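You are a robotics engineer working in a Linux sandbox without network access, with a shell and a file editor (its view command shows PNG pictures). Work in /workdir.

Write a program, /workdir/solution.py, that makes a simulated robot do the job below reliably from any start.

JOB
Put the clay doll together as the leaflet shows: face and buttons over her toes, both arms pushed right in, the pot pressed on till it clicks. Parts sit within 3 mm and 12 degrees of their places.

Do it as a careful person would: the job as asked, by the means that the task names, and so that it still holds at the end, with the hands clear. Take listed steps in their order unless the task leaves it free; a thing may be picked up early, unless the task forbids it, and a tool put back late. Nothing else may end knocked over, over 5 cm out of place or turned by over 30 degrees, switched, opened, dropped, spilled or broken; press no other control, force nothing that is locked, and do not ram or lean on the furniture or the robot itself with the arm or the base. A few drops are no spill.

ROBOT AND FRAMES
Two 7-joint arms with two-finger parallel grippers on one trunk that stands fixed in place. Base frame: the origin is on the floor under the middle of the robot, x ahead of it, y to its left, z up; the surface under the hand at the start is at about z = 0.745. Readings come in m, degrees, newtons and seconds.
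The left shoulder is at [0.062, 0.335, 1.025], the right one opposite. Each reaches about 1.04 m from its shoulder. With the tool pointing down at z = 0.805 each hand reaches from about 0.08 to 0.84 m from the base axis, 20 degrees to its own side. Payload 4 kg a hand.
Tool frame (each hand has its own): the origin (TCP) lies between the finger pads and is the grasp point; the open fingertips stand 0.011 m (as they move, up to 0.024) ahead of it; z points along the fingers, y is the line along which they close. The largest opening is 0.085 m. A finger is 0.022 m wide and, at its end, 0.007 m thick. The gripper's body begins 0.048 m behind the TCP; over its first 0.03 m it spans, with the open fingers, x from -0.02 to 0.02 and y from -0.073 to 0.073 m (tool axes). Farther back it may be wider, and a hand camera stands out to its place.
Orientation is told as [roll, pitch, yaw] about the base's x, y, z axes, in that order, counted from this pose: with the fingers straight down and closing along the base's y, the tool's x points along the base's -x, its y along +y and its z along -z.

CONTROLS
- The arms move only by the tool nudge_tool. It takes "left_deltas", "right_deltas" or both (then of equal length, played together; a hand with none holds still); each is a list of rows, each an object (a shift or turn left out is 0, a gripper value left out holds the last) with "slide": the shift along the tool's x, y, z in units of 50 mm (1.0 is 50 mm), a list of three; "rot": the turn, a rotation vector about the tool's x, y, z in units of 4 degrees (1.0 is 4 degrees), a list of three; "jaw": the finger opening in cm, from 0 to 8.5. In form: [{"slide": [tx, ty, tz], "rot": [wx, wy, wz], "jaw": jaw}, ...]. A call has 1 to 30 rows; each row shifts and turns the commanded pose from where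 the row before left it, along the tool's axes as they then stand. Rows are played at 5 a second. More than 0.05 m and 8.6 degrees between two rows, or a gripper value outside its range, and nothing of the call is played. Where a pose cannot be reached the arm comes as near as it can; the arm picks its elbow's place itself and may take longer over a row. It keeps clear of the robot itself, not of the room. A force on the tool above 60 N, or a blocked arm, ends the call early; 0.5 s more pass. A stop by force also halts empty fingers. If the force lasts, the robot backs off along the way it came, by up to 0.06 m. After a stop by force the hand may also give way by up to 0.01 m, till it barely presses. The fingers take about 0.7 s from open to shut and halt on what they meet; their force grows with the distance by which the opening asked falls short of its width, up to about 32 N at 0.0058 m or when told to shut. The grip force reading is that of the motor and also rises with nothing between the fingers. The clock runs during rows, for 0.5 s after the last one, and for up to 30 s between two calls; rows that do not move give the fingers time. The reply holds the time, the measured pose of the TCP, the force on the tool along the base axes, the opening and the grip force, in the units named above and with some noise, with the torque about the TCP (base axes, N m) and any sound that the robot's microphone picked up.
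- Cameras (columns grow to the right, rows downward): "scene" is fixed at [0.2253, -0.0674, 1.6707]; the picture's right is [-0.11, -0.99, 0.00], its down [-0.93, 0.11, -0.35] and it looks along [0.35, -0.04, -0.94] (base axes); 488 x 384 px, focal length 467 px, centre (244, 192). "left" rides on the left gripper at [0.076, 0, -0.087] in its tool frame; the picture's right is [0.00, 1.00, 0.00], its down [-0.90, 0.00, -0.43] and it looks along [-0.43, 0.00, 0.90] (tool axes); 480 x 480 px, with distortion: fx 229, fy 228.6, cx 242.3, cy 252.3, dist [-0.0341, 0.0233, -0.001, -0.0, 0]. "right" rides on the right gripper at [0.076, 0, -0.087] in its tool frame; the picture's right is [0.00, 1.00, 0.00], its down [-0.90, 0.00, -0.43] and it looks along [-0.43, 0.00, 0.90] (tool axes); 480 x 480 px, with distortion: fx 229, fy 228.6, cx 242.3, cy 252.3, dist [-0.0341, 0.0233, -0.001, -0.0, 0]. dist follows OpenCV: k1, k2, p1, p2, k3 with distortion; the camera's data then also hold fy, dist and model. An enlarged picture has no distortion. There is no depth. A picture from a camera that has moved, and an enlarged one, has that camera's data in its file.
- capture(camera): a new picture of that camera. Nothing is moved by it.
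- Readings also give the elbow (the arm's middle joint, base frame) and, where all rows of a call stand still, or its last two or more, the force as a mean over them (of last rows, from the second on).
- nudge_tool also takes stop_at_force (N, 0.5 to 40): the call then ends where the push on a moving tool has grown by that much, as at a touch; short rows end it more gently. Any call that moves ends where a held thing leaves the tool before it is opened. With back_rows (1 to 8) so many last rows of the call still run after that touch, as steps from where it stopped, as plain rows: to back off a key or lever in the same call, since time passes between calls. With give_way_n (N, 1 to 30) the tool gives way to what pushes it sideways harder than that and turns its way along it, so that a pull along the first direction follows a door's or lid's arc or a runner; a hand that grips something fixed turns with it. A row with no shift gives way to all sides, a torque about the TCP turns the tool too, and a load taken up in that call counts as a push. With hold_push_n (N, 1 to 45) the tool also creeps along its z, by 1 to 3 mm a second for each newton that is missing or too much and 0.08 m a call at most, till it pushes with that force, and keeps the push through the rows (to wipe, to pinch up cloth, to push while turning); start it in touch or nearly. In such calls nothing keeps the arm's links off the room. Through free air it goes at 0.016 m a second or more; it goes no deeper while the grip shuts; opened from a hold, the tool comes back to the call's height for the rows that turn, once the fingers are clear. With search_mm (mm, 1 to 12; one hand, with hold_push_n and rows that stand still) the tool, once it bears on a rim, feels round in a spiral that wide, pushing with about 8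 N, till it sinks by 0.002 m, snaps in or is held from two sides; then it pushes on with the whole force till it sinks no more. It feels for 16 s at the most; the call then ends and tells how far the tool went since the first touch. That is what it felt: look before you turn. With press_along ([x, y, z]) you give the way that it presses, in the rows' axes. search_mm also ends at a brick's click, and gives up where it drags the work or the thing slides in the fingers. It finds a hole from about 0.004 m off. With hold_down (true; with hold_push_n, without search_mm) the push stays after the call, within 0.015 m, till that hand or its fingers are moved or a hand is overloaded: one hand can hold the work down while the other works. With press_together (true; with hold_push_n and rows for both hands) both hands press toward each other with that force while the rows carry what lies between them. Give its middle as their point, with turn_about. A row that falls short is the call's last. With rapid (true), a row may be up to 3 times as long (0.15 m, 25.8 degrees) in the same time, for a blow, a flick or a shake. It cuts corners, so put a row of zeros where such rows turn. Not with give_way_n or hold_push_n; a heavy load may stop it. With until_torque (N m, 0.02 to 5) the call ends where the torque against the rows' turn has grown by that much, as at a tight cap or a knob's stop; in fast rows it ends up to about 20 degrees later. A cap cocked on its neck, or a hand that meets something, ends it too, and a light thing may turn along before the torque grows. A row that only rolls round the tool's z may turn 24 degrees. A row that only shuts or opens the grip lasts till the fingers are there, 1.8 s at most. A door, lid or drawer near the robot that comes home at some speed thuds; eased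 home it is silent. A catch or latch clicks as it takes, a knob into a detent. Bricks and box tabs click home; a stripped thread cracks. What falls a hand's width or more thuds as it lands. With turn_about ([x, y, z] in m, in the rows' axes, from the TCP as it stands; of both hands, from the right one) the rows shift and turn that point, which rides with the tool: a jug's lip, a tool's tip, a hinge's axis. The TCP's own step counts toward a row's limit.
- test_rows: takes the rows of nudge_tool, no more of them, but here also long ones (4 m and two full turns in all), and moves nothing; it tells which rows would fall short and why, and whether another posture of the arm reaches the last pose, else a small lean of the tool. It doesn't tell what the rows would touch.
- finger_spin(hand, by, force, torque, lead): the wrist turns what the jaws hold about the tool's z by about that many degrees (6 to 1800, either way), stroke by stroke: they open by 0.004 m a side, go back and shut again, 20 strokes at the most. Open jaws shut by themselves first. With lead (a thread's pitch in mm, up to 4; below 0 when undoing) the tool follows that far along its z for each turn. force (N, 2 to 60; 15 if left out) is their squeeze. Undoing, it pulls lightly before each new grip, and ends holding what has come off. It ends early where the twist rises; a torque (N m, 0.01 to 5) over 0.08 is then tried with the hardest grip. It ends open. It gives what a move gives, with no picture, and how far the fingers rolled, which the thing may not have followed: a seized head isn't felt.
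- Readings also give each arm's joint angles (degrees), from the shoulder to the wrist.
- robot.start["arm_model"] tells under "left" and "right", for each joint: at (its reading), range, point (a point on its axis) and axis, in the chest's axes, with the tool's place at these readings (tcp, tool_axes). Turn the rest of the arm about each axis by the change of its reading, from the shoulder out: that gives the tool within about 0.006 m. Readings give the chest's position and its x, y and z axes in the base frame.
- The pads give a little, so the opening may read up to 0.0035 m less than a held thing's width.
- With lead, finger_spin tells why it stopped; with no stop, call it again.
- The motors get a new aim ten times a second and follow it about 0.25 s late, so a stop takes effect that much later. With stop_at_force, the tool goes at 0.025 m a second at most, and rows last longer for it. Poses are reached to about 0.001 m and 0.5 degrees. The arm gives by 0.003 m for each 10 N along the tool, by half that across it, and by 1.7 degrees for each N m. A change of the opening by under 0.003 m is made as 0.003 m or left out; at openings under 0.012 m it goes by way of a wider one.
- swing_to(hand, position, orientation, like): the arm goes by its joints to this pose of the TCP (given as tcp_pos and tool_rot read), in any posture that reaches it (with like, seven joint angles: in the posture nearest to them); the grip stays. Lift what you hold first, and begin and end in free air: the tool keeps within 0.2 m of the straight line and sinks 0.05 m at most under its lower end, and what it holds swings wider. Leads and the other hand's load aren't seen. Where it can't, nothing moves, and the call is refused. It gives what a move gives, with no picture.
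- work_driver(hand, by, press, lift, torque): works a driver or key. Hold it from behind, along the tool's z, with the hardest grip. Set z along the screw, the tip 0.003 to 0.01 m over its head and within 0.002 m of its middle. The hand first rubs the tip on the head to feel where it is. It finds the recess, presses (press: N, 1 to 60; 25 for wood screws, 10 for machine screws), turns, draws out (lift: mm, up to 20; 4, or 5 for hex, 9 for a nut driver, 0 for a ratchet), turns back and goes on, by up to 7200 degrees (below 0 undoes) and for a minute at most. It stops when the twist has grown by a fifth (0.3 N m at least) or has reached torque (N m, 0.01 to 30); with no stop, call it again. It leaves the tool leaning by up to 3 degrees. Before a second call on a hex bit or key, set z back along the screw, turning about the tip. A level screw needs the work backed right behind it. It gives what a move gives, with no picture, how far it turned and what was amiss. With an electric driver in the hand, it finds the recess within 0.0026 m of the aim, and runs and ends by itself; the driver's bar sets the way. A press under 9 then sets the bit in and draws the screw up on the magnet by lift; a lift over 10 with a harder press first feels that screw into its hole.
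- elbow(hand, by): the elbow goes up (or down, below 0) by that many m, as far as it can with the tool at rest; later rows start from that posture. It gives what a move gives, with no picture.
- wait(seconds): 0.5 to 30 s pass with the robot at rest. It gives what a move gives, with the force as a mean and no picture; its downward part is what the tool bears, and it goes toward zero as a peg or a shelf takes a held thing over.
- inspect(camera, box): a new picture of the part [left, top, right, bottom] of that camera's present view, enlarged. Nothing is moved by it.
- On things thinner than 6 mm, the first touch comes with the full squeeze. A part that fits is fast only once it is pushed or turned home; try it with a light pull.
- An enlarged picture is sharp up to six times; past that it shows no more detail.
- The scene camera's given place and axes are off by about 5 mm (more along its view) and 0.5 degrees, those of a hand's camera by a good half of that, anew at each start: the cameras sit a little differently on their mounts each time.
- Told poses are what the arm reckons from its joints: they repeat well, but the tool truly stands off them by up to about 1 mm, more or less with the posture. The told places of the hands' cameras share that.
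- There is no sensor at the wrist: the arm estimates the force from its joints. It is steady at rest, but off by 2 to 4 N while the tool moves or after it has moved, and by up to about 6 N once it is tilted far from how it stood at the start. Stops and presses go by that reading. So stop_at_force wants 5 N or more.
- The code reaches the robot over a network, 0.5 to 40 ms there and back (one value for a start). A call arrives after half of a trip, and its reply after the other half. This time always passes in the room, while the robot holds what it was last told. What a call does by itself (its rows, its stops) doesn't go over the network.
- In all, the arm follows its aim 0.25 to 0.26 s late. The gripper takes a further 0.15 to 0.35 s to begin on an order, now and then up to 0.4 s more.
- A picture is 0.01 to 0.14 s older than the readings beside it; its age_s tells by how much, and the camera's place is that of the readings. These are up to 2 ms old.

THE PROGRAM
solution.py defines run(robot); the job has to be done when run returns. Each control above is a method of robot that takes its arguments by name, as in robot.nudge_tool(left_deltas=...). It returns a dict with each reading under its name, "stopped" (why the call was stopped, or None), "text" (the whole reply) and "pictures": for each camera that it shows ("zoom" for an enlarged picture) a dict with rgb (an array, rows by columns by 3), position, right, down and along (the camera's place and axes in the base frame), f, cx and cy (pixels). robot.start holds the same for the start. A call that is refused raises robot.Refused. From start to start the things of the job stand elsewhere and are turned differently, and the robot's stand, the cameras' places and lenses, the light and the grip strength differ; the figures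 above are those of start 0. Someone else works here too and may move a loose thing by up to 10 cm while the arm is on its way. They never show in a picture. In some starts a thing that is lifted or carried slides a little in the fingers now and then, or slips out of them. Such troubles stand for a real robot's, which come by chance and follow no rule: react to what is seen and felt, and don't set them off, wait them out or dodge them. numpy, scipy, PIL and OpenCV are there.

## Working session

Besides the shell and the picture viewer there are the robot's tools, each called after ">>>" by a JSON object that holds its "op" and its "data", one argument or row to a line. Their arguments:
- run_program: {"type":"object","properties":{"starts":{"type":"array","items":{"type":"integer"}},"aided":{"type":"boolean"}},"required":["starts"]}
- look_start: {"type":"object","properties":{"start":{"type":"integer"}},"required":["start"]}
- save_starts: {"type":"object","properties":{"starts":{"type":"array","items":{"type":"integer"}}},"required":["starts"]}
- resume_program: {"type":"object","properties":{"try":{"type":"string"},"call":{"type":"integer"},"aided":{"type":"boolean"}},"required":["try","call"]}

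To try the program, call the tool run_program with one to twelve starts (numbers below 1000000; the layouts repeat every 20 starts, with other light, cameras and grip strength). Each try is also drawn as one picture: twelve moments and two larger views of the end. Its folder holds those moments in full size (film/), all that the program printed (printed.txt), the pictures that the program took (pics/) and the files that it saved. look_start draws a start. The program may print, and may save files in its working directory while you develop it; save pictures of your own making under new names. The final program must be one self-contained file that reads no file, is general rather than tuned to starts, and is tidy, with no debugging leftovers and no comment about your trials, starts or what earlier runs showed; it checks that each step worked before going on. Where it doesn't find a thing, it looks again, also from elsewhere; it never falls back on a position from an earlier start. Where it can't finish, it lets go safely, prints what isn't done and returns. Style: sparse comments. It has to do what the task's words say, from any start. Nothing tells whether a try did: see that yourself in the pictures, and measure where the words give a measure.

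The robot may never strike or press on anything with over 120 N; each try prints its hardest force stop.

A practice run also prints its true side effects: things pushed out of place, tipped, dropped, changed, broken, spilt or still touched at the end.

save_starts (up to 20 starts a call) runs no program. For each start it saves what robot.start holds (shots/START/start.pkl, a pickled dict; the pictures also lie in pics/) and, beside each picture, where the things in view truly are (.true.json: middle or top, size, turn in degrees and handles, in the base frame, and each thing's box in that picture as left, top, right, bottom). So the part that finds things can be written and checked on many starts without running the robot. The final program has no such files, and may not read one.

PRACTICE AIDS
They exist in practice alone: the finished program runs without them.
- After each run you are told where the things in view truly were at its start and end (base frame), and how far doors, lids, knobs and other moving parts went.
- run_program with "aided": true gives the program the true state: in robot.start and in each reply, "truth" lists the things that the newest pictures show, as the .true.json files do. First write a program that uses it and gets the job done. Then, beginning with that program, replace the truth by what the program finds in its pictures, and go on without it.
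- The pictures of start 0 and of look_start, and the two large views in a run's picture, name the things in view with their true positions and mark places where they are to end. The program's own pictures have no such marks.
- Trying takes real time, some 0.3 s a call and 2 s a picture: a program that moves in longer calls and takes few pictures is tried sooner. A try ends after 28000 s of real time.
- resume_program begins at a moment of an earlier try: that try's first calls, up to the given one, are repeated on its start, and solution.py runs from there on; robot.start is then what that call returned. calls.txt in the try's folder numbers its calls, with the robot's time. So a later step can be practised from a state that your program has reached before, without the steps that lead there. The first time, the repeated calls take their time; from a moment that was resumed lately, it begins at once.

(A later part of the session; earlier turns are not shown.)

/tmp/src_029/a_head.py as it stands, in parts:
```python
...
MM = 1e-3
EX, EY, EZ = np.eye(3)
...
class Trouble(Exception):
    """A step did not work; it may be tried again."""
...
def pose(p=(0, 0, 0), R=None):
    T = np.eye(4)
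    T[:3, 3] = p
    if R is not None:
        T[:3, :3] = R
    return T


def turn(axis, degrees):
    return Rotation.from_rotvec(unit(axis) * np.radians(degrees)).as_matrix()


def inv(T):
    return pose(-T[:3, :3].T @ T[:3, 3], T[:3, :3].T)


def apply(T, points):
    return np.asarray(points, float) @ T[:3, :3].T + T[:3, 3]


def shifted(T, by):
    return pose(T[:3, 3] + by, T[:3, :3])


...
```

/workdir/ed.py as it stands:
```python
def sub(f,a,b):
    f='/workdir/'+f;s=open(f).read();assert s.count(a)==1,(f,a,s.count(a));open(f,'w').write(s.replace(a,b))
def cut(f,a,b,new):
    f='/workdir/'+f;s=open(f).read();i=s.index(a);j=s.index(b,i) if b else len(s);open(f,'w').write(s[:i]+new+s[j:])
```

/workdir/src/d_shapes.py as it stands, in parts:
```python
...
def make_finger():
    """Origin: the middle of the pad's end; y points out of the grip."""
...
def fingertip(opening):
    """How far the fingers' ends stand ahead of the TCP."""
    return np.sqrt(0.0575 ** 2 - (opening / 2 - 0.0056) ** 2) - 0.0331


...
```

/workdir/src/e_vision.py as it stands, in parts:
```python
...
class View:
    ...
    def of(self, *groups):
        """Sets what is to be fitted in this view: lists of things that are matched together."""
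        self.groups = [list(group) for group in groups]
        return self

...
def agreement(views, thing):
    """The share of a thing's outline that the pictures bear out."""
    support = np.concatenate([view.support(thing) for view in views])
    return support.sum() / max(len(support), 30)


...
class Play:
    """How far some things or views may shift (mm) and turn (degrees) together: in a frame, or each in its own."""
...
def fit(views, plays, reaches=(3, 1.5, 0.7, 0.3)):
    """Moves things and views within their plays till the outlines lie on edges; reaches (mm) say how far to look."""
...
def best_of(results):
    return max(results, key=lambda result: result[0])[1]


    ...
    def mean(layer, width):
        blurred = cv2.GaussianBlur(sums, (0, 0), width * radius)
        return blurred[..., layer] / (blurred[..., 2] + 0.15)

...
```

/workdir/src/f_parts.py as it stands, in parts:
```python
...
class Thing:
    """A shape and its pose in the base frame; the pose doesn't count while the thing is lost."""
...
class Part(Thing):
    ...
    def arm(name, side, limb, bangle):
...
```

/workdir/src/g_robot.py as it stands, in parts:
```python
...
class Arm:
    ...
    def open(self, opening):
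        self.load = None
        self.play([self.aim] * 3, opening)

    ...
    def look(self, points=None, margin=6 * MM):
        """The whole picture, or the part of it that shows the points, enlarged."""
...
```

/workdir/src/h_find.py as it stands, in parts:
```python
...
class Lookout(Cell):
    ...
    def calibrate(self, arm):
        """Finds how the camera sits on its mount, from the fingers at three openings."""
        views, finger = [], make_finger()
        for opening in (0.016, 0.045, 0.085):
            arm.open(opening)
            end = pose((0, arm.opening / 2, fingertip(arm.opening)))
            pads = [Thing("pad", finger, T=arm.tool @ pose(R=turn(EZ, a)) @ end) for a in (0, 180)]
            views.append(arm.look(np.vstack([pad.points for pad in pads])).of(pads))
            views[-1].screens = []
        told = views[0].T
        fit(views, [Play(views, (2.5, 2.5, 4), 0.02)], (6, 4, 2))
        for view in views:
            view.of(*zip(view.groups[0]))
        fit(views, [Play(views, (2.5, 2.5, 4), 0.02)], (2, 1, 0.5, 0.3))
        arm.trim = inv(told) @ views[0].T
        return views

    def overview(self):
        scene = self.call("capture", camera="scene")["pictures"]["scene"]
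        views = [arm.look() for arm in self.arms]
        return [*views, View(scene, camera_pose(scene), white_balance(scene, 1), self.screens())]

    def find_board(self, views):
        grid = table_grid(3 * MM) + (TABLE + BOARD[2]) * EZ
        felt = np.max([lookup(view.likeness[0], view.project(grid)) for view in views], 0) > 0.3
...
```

View /tmp/a.png

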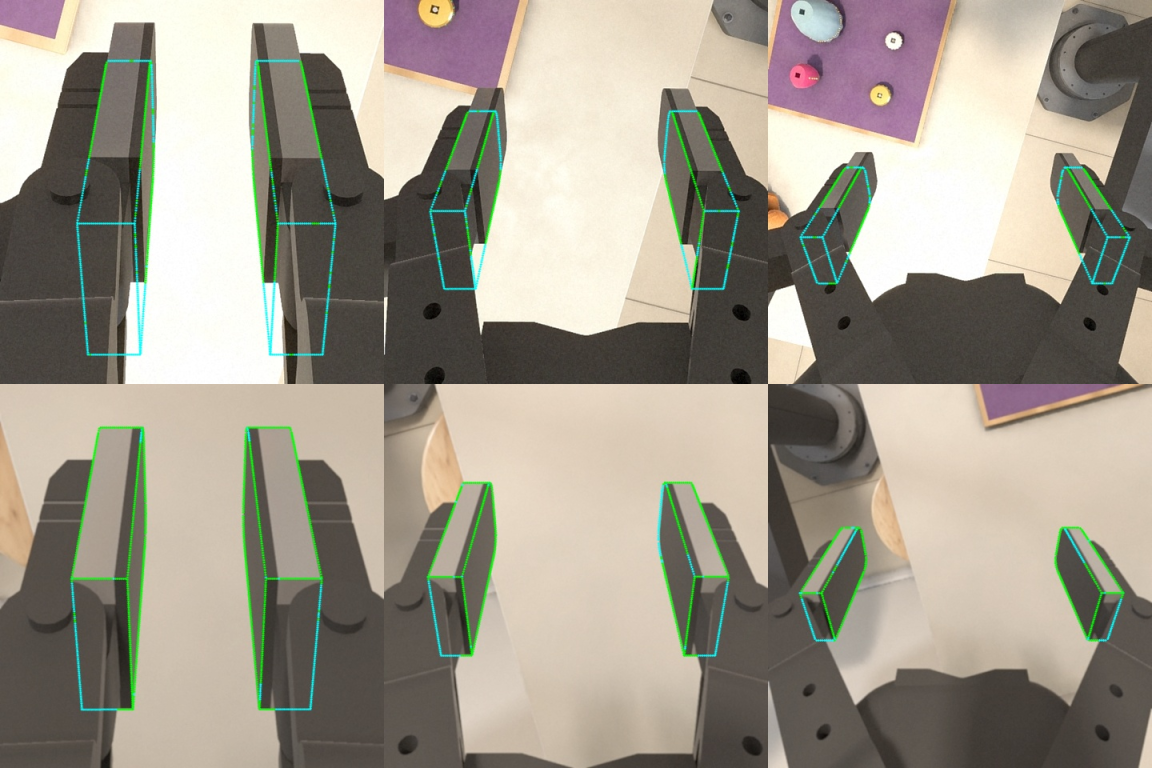

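```bash
cd /workdir && python3 - <<'E'
exec(open('/workdir/ed.py').read())
cut('src/h_find.py','''        views, finger = [], make_finger()''','''    def overview''','''        views, finger = [], make_finger()
        arm.trim = np.eye(4)
        for opening in (0.016, 0.045, 0.085):
            arm.open(opening)
            end = pose((0, arm.opening / 2, fingertip(arm.opening)))
            pads = [Thing("pad", finger, T=arm.tool @ pose(R=turn(EZ, a)) @ end) for a in (0, 180)]
            views.append(arm.look(np.vstack([pad.points for pad in pads]), 10 * MM).of(pads))
            views[-1].screens = []
        told, results = views[0].T, []
        for guess in product([0], (-6, 0, 6), (-7, 0, 7)):
            Play(views, 0, 0, np.eye(4)).shift(apply(told, np.multiply(guess, MM)) - views[0].T[:3, 3])
            fit(views, [Play(views, (2.5, 2.5, 4), 0)], (8, 4, 2, 1, 0.5, 0.3))
            results.append((np.mean([agreement([view], pad) for view in views for pad in view.groups[0]]), views[0].T))
        if max(score for score, _ in results) < 0.55:
            raise Trouble(f"the {arm.name} camera doesn't make out its fingers")
        shift = best_of(results)[:3, 3] - views[0].T[:3, 3]
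        for view in views:
            view.of(*zip(view.groups[0])).T = shifted(view.T, shift)
        arm.trim = inv(told) @ views[0].T
        return views

''')
sub('src/h_find.py','''        told, results = views[0].T, []
        for guess in product([0], (-6, 0, 6), (-7, 0, 7)):
            Play(views, 0, 0, np.eye(4)).shift(apply(told, np.multiply(guess, MM)) - views[0].T[:3, 3])
            fit(views, [Play(views, (2.5, 2.5, 4), 0)], (8, 4, 2, 1, 0.5, 0.3))
            results.append((np.mean([agreement([view], pad) for view in views for pad in view.groups[0]]), views[0].T))
''','''        told, results = [view.T for view in views], []
        for guess in product([0], (-6 * MM, 0, 6 * MM), (-7 * MM, 0, 7 * MM)):
            for view, T in zip(views, told):
                view.T = T @ pose(guess)
            fit(views, [Play(views, (2.5, 2.5, 4), 0)], (8, 4, 2, 1, 0.5, 0.3))
            score = np.mean([agreement([view], pad) for view in views for pad in view.groups[0]])
            results.append((score, inv(told[0]) @ views[0].T))
''')
sub('src/h_find.py','''        shift = best_of(results)[:3, 3] - views[0].T[:3, 3]
        for view in views:
            view.of(*zip(view.groups[0])).T = shifted(view.T, shift)
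        arm.trim = inv(told) @ views[0].T
''','''        arm.trim = best_of(results)
        for view, T in zip(views, told):
            view.T = T @ arm.trim
            view.of(*zip(view.groups[0]))
''')
E
ls runs/031_start34/pics | head -8; cat runs/031_start34/pics/$(ls runs/031_start34/pics | grep zoom.json | head -1) | tr -d ' \n' | cut -c1-500; echo; ./tb 031_start10 14 0 1 "travel|REL" | cut -c1-150; echo; ./tb 031_start10 9 14 2 "REL" | cut -c1-150
```

```text
000_left.json
000_left.png
000_right.json
000_right.png
000_scene.json
000_scene.png
008_zoom.json
008_zoom.png
{"position":[0.4599,0.2298,1.1424],"right":[-0.9667,-0.2559,-0.0008],"down":[-0.2549,0.9625,0.0934],"along":[-0.0231,0.0904,-0.9956],"f":1003.7,"cx":245.7,"cy":-60.1,"age_s":0.116}

[587 840s] gain 0.1 push 2.3 [0.4 -0.1 -0.3] [0.1 -0. -0.] 13.3 23.5 t1 y1 [2. 32. 33.] t3 y6
[588 841s] gain 0.3 push 4.5 [0.7 -0.3 -0.4] [0.2 -0. -0.] 13.3 23.5 t1 y1 [2. 32. 33.] t3 y6
[589 842s] gain 0.2 push 5.7 [1.2 -0.2 -0.3] [0.3 -0. -0.] 13.3 23.5 t1 y1 [3. 32. 33.] t3 y6
[590 842s] gain 0.3 push 6.3 [1.3 0. -0.2] [0.2 0.3 0.1] 13.3 23.5 t1 y1 [3. 32. 33.] t3 y6
[591 844s] gain 0.3 push 6.1~ [1.1 0.2 0.1] [0.1 0.5 0.3] 13.3 23.5 t1 y1 [3. 32. 33.] t3 y6
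[592 846s] gain 0.3 push 7.1~ [1.5 0.2 0.1] [0.5 0.5 0.1] 13.3 23.5 t1 y1 [3. 31. 33.] t3 y6
[593 848s] gain 0.4 push 8.3~ [1.3 0.1 0.1] [0.3 0.5 0.1] 13.3 23.5 t1 y1 [3. 32. 33.] t3 y6
[594 849s] gain 0.3 push 9.8~ [1.4 0.3 0.1] [0.5 0.6 0.1] 13.3 23.5 t1 y1 [3. 31. 33.] t3 y6
[595 851s] gain 0.3 push 9.9~ [0.7 0.3 -0.] [-0. 0.6 0.2] 13.3 23.5 t1 y1 [2. 31. 33.] t3 y7
[596 853s] gain 0.4 push 11.1~ [1.1 0.3 -0.1] [0.4 0.7 0.1] 13.3 23.5 t1 y1 [3. 31. 33.] t3 y7
[597 854s] gain 0.5 push 11.6~ [0.7 -0.1 -0.1] [0. 0.4 0.1] 13.3 23.5 t1 y1 [2. 32. 33.] t3 y7
[598 856s] gain 0.5 push 12.8~ [0.8 -0.2 -0.1] [-0.1 0.3 0.1] 13.3 23.5 t1 y1 [2. 32. 33.] t3 y7
[599 858s] gain 0.6 push 14.4~ [0.9 -0.2 -0.2] [-0. 0.4 0.1] 13.3 23.5 t1 y1 [3. 32. 33.] t3 y7
[603 860s] present 0.75 0.68 raised arm [629.09 -8.45 848.63] [0.63 0.13 -0.85] d[-1.76 0.36 -0.23] yaw 7.0 tilt 3
[606 864s] TROUBLE in carry_out : the raised arm's peg won't go in

[665 946s] gain 4.4 push 11.3 [-0.8 -4.2 -0.6] [0.3 0.3 -0.2] 13.3 23.5 t0 y3 [5. 27. 33.] t4 y29
[666 946s] gain 4.8 push 11.2 [-0.7 -4.6 -0.1] [0.4 0.3 -0.2] 13.3 23.5 t0 y3 [4. 26. 33.] t4 y29
[667 947s] gain 4.7 push 11.2 [-0. -5. 0.3] [0.9 -0.2 -0.2] 13.3 23.5 t0 y3 [4. 25. 34.] t4 y29
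[668 948s] gain 4.9 push 11.6 [0.1 -5. 0.2] [0.8 -0. -0.2] 13.3 23.5 t0 y3 [4. 25. 34.] t4 y30
[669 949s] gain 4.9 push 12.4 [0. -5. 0.2] [0.8 -0. -0.4] 13.3 23.5 t0 y2 [4. 25. 34.] t5 y31
[670 949s] gain 5.0 push 13.1 [0.4 -5.3 0.4] [1.1 -0.2 -0.2] 13.3 23.5 t0 y2 [5. 25. 34.] t5 y31
[671 950s] gain 5.1 push 13.8 [0.3 -5.3 0.2] [0.9 -0.1 -0.4] 13.3 23.5 t0 y2 [5. 25. 34.] t4 y31
[672 951s] gain 5.1 push 15.0 [0.3 -5.4 0.1] [1. -0.2 -0.4] 13.3 23.5 t0 y2 [5. 24. 34.] t4 y31
[676 953s] ABSENT 0.36 0.22 raised arm [621.98 -10.53 851.21] [0.01 3.89 2.93] d[-11.5 4.67 1.22] yaw 28.0 tilt 6
[679 958s] TROUBLE in carry_out : the raised arm's peg won't go in
[683 968s] travel right [450. -270. 1040.] az 75 tilt 20 cam 0.3 [-52. 18. -59. 99. -4. 64. 72.] [19. -6. 27. 1. -11. 2. 11.] [0.]
[684 972s] travel left [450. 270. 1040.] az -75 tilt 20 cam 0.3 [-21. 10. -17. 101. -18. 67. 87.] [-11. 1. -14. -1. 3. -1. -4.] [0.]
[686 973s] ABSENT 0.34 0.21 raised arm [457.23 258.13 1018.7] [18.93 -4.72 8.64] d[-1.56 8.82 4.2] yaw 31.0 tilt 23
[687 976s] travel left [450. 100. 1020.] az -90 tilt 45 cam 0.7 [-19. 21. -27. 107. -43. 57. 110.] [-4. 1. -7. -1. 3. -2. -3.] [0.]
[689 983s] travel right [444.51 43.29 1108.91] az 90 tilt 25 cam -0.4 [17. 21. -23. 76. -12. 70. -125.] [2. -0. 4. 0. -2. 0. 1.] [0.]
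[691 983s] present 0.79 0.78 raised arm [450.53 73.02 1006.55] [-1.33 3.34 15.1] d[0.29 -0.06 -0.57] yaw 15.0 tilt 4
[691 983s] >>> HAND_OVER
[692 999s] travel right [450. -270. 1040.] az 75 tilt 20 cam 0.3 [-51. 17. -56. 99. -5. 64. 73.] [18. -5. 25. 1. -10. 2. 10.] [0.]
[694 1010s] travel left [524.4 -7.15 860.18] az -83 tilt 77 cam 0.3 [-4. 62. -12. 108. -94. 65. -121.] [-6. 2. -10. -0. 3. -8. -0.] [0.]
[696 1011s] present 0.57 0.57 raised arm [516.85 -38.56 856.8] [-35.17 -59.84 0.19] d[0.69 0.98 1.15] yaw -41.0 tilt 64
[696 1011s] GRASP raised arm right az 92 tilt 92 axis [-1. 0. 0.03] centre in tool [11.35 -1.31 2.65]
[697 1013s] TROUBLE in travel : there is no room for the right hand
[699 1025s] travel left [450. 270. 1040.] az -75 tilt 20 cam 0.3 [-28. 12. -25. 100. -16. 66. 84.] [-5. 0. -6. -0. 1. -0. -2.] [0.]
[701 1026s] present 0.81 0.71 raised arm [457.6 249.37 1011.] [23.08 0.03 20.26] d[1.34 0.7 0.3] yaw 14.0 tilt 23
```

```bash
cd /workdir && grep -m1 "GRASP raised" runs/031_start32/log.txt; ./tb 031_start32 12 0 1 "travel|REL" | cut -c1-150;  n=$(grep -m1 TROUBLE runs/031_start32/log.txt | sed -E 's/\[([0-9]+).*/\1/'); ./lg 031_start32 $n 780 "travel|REL|out |gain" | cut -c1-140 | head -50; echo; ./tb 031_start7 5 5 1| cut -c1-140
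```

```text
[518 730s] GRASP raised arm left az -93 tilt 42 axis [-1.    0.05 -0.  ] centre in tool [25.32  0.01  0.47]
[579 834s] braced 0.0236 [-1.4 -0.3 1.6] [-0.7 -0.2 -3.5]
[580 834s] present 0.76 0.64 raised arm [577.98 -57.35 849.47] [-0.67 0.32 1.08] d[1.01 -0.91 0.47] yaw -7.0 tilt 3
[581 835s] gain -0.0 push 2.4 [-0. -0.1 -0.3] [-0.1 -0.1 0.1] 13.6 23.6 t0 y0 [-2. 33. 33.] t3 y-7
[582 836s] gain 0.1 push 4.0 [0.2 -0.3 -0.2] [0.1 -0.2 0.1] 13.6 23.6 t0 y0 [-1. 33. 33.] t3 y-7
[583 836s] gain 0.0 push 5.8 [0.2 -0. -0.3] [0.2 0. -0.] 13.6 23.6 t0 y0 [-2. 32. 33.] t3 y-7
[584 837s] gain -0.1 push 8.5 [0.8 -0.3 -0.2] [0.8 -0.4 0.1] 13.6 23.6 t0 y0 [-2. 33. 33.] t3 y-7
[585 839s] gain 0.3 push 10.3~ [0.9 -0.3 -0.6] [0.9 -0. 0.1] 13.2 23.6 t0 y0 [-1. 33. 33.] t5 y-8
[586 840s] gain 0.6 push 11.5~ [0.3 -0.4 -0.4] [0.8 0.3 0.1] 13.6 23.6 t0 y0 [-1. 33. 33.] t5 y-9
[587 842s] gain 0.8 push 12.7~ [-0.1 -0.8 -0.1] [0.9 0.1 0.1] 13.6 23.6 t0 y0 [-1. 32. 33.] t5 y-9
[588 844s] gain 0.9 push 13.4~ [-0.1 -0.7 -0.] [1.2 0.3 0.1] 13.6 23.6 t0 y-1 [-2. 32. 33.] t5 y-8
[589 846s] gain 1.2 push 14.4~ [0. -0.9 -0.1] [1.2 0.3 0.] 13.6 23.6 t0 y-1 [-1. 32. 33.] t5 y-9
[593 848s] present 0.69 0.58 raised arm [582.04 -56.78 850.41] [0.52 -0.76 6.51] d[4.01 0.01 0.54] yaw -10.0 tilt 5
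[596 852s] TROUBLE in carry_out : the raised arm's peg won't go in
[604 868s] present 0.76 0.57 raised arm [464.88 256.31 1023.58] [22.03 -4.45 30.01] d[4.28 2.36 0.89] yaw 13.0 tilt 22
[604 868s] >>> HAND_OVER
[607 882s] present 0.78 0.69 raised arm [485. -61.16 855.46] [4.89 59.7 41.52] d[2.27 1.41 -4.66] yaw 30.0 tilt 68
[607 882s] GRASP raised arm right az 77 tilt 86 axis [-0.86 0.48 0.17] centre in tool [13.29 -7.68 6.38]
[611 893s] ABSENT 0.32 0.32 raised arm [484.82 -61.16 855.41] [4.94 59.59 41.69] d[2.03 1.43 -4.67] yaw 30.0 tilt 68
[613 895s] TROUBLE in grasp : the raised arm isn't where it was
[618 910s] present 0.51 0.78 raised arm [469.23 252.84 1020.24] [23.02 -5.72 35.38] d[6.89 0.22 -1.59] yaw 15.0 tilt 29
[621 919s] present 0.69 0.88 plinth [578.51 -83.22 753.84] [-0.04 0.02 -0.82] d[-0.47 -0.17 -1.16] yaw 0.0 tilt 0
[627 924s] present 0.60 0.70 raised arm [593.59 15.94 845.61] [9.54 1.18 2.44] d[5.09 0.5 -1.68] yaw -22.0 tilt 11
[627 924s] present 0.63 0.70 raised arm [593.52 16.06 845.71] [9.63 1.21 1.86] d[5.06 0.58 -1.58] yaw -22.0 tilt 11
[632 938s] present 0.69 0.61 raised arm [463.14 258.54 1022.81] [35.76 -4.56 34.68] d[3.65 3.45 -0.72] yaw 15.0 tilt 33
[632 938s] >>> HAND_OVER
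[635 950s] present 0.64 0.62 raised arm [483.46 -53.1 850.82] [-0.02 43.74 12.24] d[2.46 0.85 -4.61] yaw 1.0 tilt 51
[635 950s] GRASP raised arm right az 76 tilt 74 axis [-0.86 0.48 0.17] centre in tool [12.67 -7.68 5.43]
[639 962s] present 0.45 0.50 raised arm [483.03 -52.85 851.03] [-0.08 43.97 12.24] d[2.09 1.14 -4.49] yaw 1.0 tilt 52
[641 964s] present 0.45 0.44 raised arm [483.07 -52.82 851.12] [-0.08 43.93 12.08] d[2.14 1.12 -4.39] yaw 1.0 tilt 52
[646 970s] shut 0.008 [0. -1. 0.7]
[651 978s] ABSENT 0.30 0.38 raised arm [481.49 -51.31 850.75] [-0.29 42.64 8.87] d[1.63 0.69 -4.35] yaw 1.0 tilt 51
[658 996s] present 0.74 0.74 raised arm [445.23 -78.56 1054.45] [-146.89 7.67 175.18] d[-0.12 -0.49 1.66] yaw -10.0 tilt 146
[658 996s] >>> HAND_OVER
[663 1019s] present 0.58 0.59 raised arm [408.19 -47.32 914.61] [1.32 24.29 5.89] d[-1.24 1.28 -0.59] yaw 3.0 tilt 24
[663 1019s] GRASP raised arm left az -96 tilt 65 axis [-1. -0. -0.] centre in tool [29.79 0. 6.92]
[666 1024s] present 0.62 0.61 raised arm [408.23 -48.45 913.36] [0.66 23.43 5.47] d[-1.58 0.36 -1.74] yaw 3.0 tilt 24
[668 1026s] present 0.49 0.51 raised arm [408.8 -47.16 914.89] [1.17 24.06 6.61] d[-0.83 1.64 -0.28] yaw 3.0 tilt 24
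[673 1032s] shut 0.0136 [-0.2 0.2 -6.]
[679 1045s] present 0.86 0.75 raised arm [408.37 -47.87 914.11] [4.27 23.79 5.23] d[0.03 -0.79 -0.77] yaw 3.0 tilt 24
[684 1055s] present 0.78 0.94 plinth [577.89 -82.84 753.91] [-0.02 0.01 -0.43] d[-1.1 0.19 -1.09] yaw 0.0 tilt 0
[692 1060s] present 0.68 0.81 raised arm [577.1 8.4 848.67] [-1.38 -0.77 -3.18] d[-0.88 -0.83 -0.41] yaw 0.0 tilt 3
[692 1060s] present 0.67 0.84 raised arm [576.99 7.39 849.1] [-2.89 -0.65 -3.18] d[-0.9 -1.13 -0.17] yaw 0.0 tilt 3
[696 1066s] present 0.78 0.79 raised arm [579.63 -51.1 847.52] [2.87 -1.03 2.86] d[-0.1 -0.38 -0.14] yaw 2.0 tilt 3
[696 1066s] present 0.81 0.80 raised arm [579.71 -51.26 847.38] [2.77 -1.08 3.1] d[-0.07 -0.5 -0.29] yaw 2.0 tilt 3
[700 1070s] present 0.76 0.80 raised arm [578.57 -52.64 847.99] [0.38 0.31 -0.24] d[-0.26 -0.71 -0.9] yaw -1.0 tilt 0
[700 1070s] present 0.76 0.81 raised arm [578.59 -52.71 847.93] [0.32 0.33 -0.18] d[-0.23 -0.75 -0.96] yaw -1.0 tilt 0
[720 1102s] braced 0.0236 [-0.1 -0.1 0.7] [-1.1 0.3 -6.4]
[721 1102s] present 0.78 0.79 raised arm [578.38 -58. 849.22] [-0.07 -0.15 0.57] d[0.25 0.14 0.29] yaw -1.0 tilt 1
[735 1114s] present 0.84 0.80 raised arm [578.14 -65.34 850.35] [-0.36 -1.3 -2.93] d[-0.16 -0.03 0.38] yaw -2.0 tilt 2
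[745 1137s] present 0.83 0.95 plinth [578.17 -83.46 754.18] [-0.01 0. -0.11] d[0.17 0.56 -0.82] yaw 0.0 tilt 0
[746 1137s] present 0.88 0.82 raised arm [577.3 -65.41 848.37] [-0.55 0.77 -0.97] d[-0.23 -0.04 -0.61] yaw -2.0 tilt 2
[746 1137s] SEAT raised arm False [1.56 1.05 0.89]
[746 1137s] === SAVED raised arm
[746 1137s] GRASP lowered arm right az 90 tilt 50 axis [1. 0. 0.] centre in tool [-1.13 -6.7 30.19]
[751 1156s] present 0.79 0.87 lowered arm [628.14 -298.52 802.46] [1.9 0. -0.06] d[1.44 0.33 0.69] yaw 0.0 tilt 2
[753 1158s] present 0.82 0.83 lowered arm [628.3 -298.84 802.85] [1.9 0. -0.06] d[1.59 0.01 1.08] yaw 0.0 tilt 2
[758 1164s] shut 0.0136 [-3.1 0.4 -0.1]
[769 1171s] present 0.67 0.70 lowered arm [628.28 -314.08 803.81] [0.17 -0.69 -1.2] d[1.64 0.52 2.09] yaw 0.0 tilt 0
[775 1185s] present 0.83 0.92 plinth [578.03 -85.28 754.73] [-0.01 0. -0.28] d[0.03 -1.27 -0.27] yaw 0.0 tilt 0

[355 501s] shut 0.0364 [0.4 -0.6 1.7]
[358 504s] present 0.78 0.74 head [604.56 -222.86 779.54] [-54.52 12.66 -82.95] d[0.14 -1.01 0.1] yaw -66.0 tilt 56
[360 512s] travel left [450. 270. 1040.] az -75 tilt 20 cam 0.3 [-38. 13. -38. 99. -13. 66. 81.] [5. -1. 6. 1. -2. -0. 2.] [0.]
[362 519s] travel right [574.85 -93.37 946.95] az 120 tilt 55 cam -0.8 [2. 57. 3. 57. -48. 98. -53.] [-11. 3. -28. -1. 20. -8. -11.] [0.]
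[363 519s] present 0.79 0.92 plinth [478.28 -84.68 755.48] [-0.04 0.02 0.92] d[0.31 0.38 0.48] yaw 0.0 tilt 0
[364 519s] TROUBLE in travel : the left hand has no free way
[365 526s] travel right [450. -270. 1040.] az 75 tilt 20 cam 0.3 [-20. 10. -16. 100. -18. 67. 86.] [-13. 2. -16. -0. 4. -1. -4.] [0.]
[367 527s] present 0.81 0.64 head [443.09 279.28 1018.65] [-48.42 27.32 -119.24] d[0.55 -0.21 0.44] yaw 269.0 tilt 55
[369 535s] travel right [577.87 -99.63 936.83] az 120 tilt 65 cam -0.9 [-1. 64. -0. 53. -52. 103. -52.] [-12. 5. -34. -1. 26. -10. -12.] [0.
[370 535s] present 0.79 0.92 plinth [478.12 -84.77 755.52] [-0.05 0.03 0.97] d[0.15 0.31 0.52] yaw 0.0 tilt 0
[371 535s] TROUBLE in travel : the left hand has no free way
```

```bash
cd /workdir && ls && wc -l src/*.py && nproc && free -g
```

```text
__pycache__
build.sh
dbg.py
ed.py
exp.py
exp0.py
lg
lib0.py
mont.py
old
pics
py
runs
shots
sm
solution.py
sq
src
start0
t.py
tb
tune2.py
   85 src/a_head.py
   76 src/b_kin.py
  127 src/c_mesh.py
  151 src/d_shapes.py
  346 src/e_vision.py
  100 src/f_parts.py
  285 src/g_robot.py
  250 src/h_find.py
  206 src/i_take.py
  355 src/j_fit.py
 1981 total
2
               total        used        free      shared  buff/cache   available
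Mem:               3           0           3           0           0           3
Swap:              0           0           0
```

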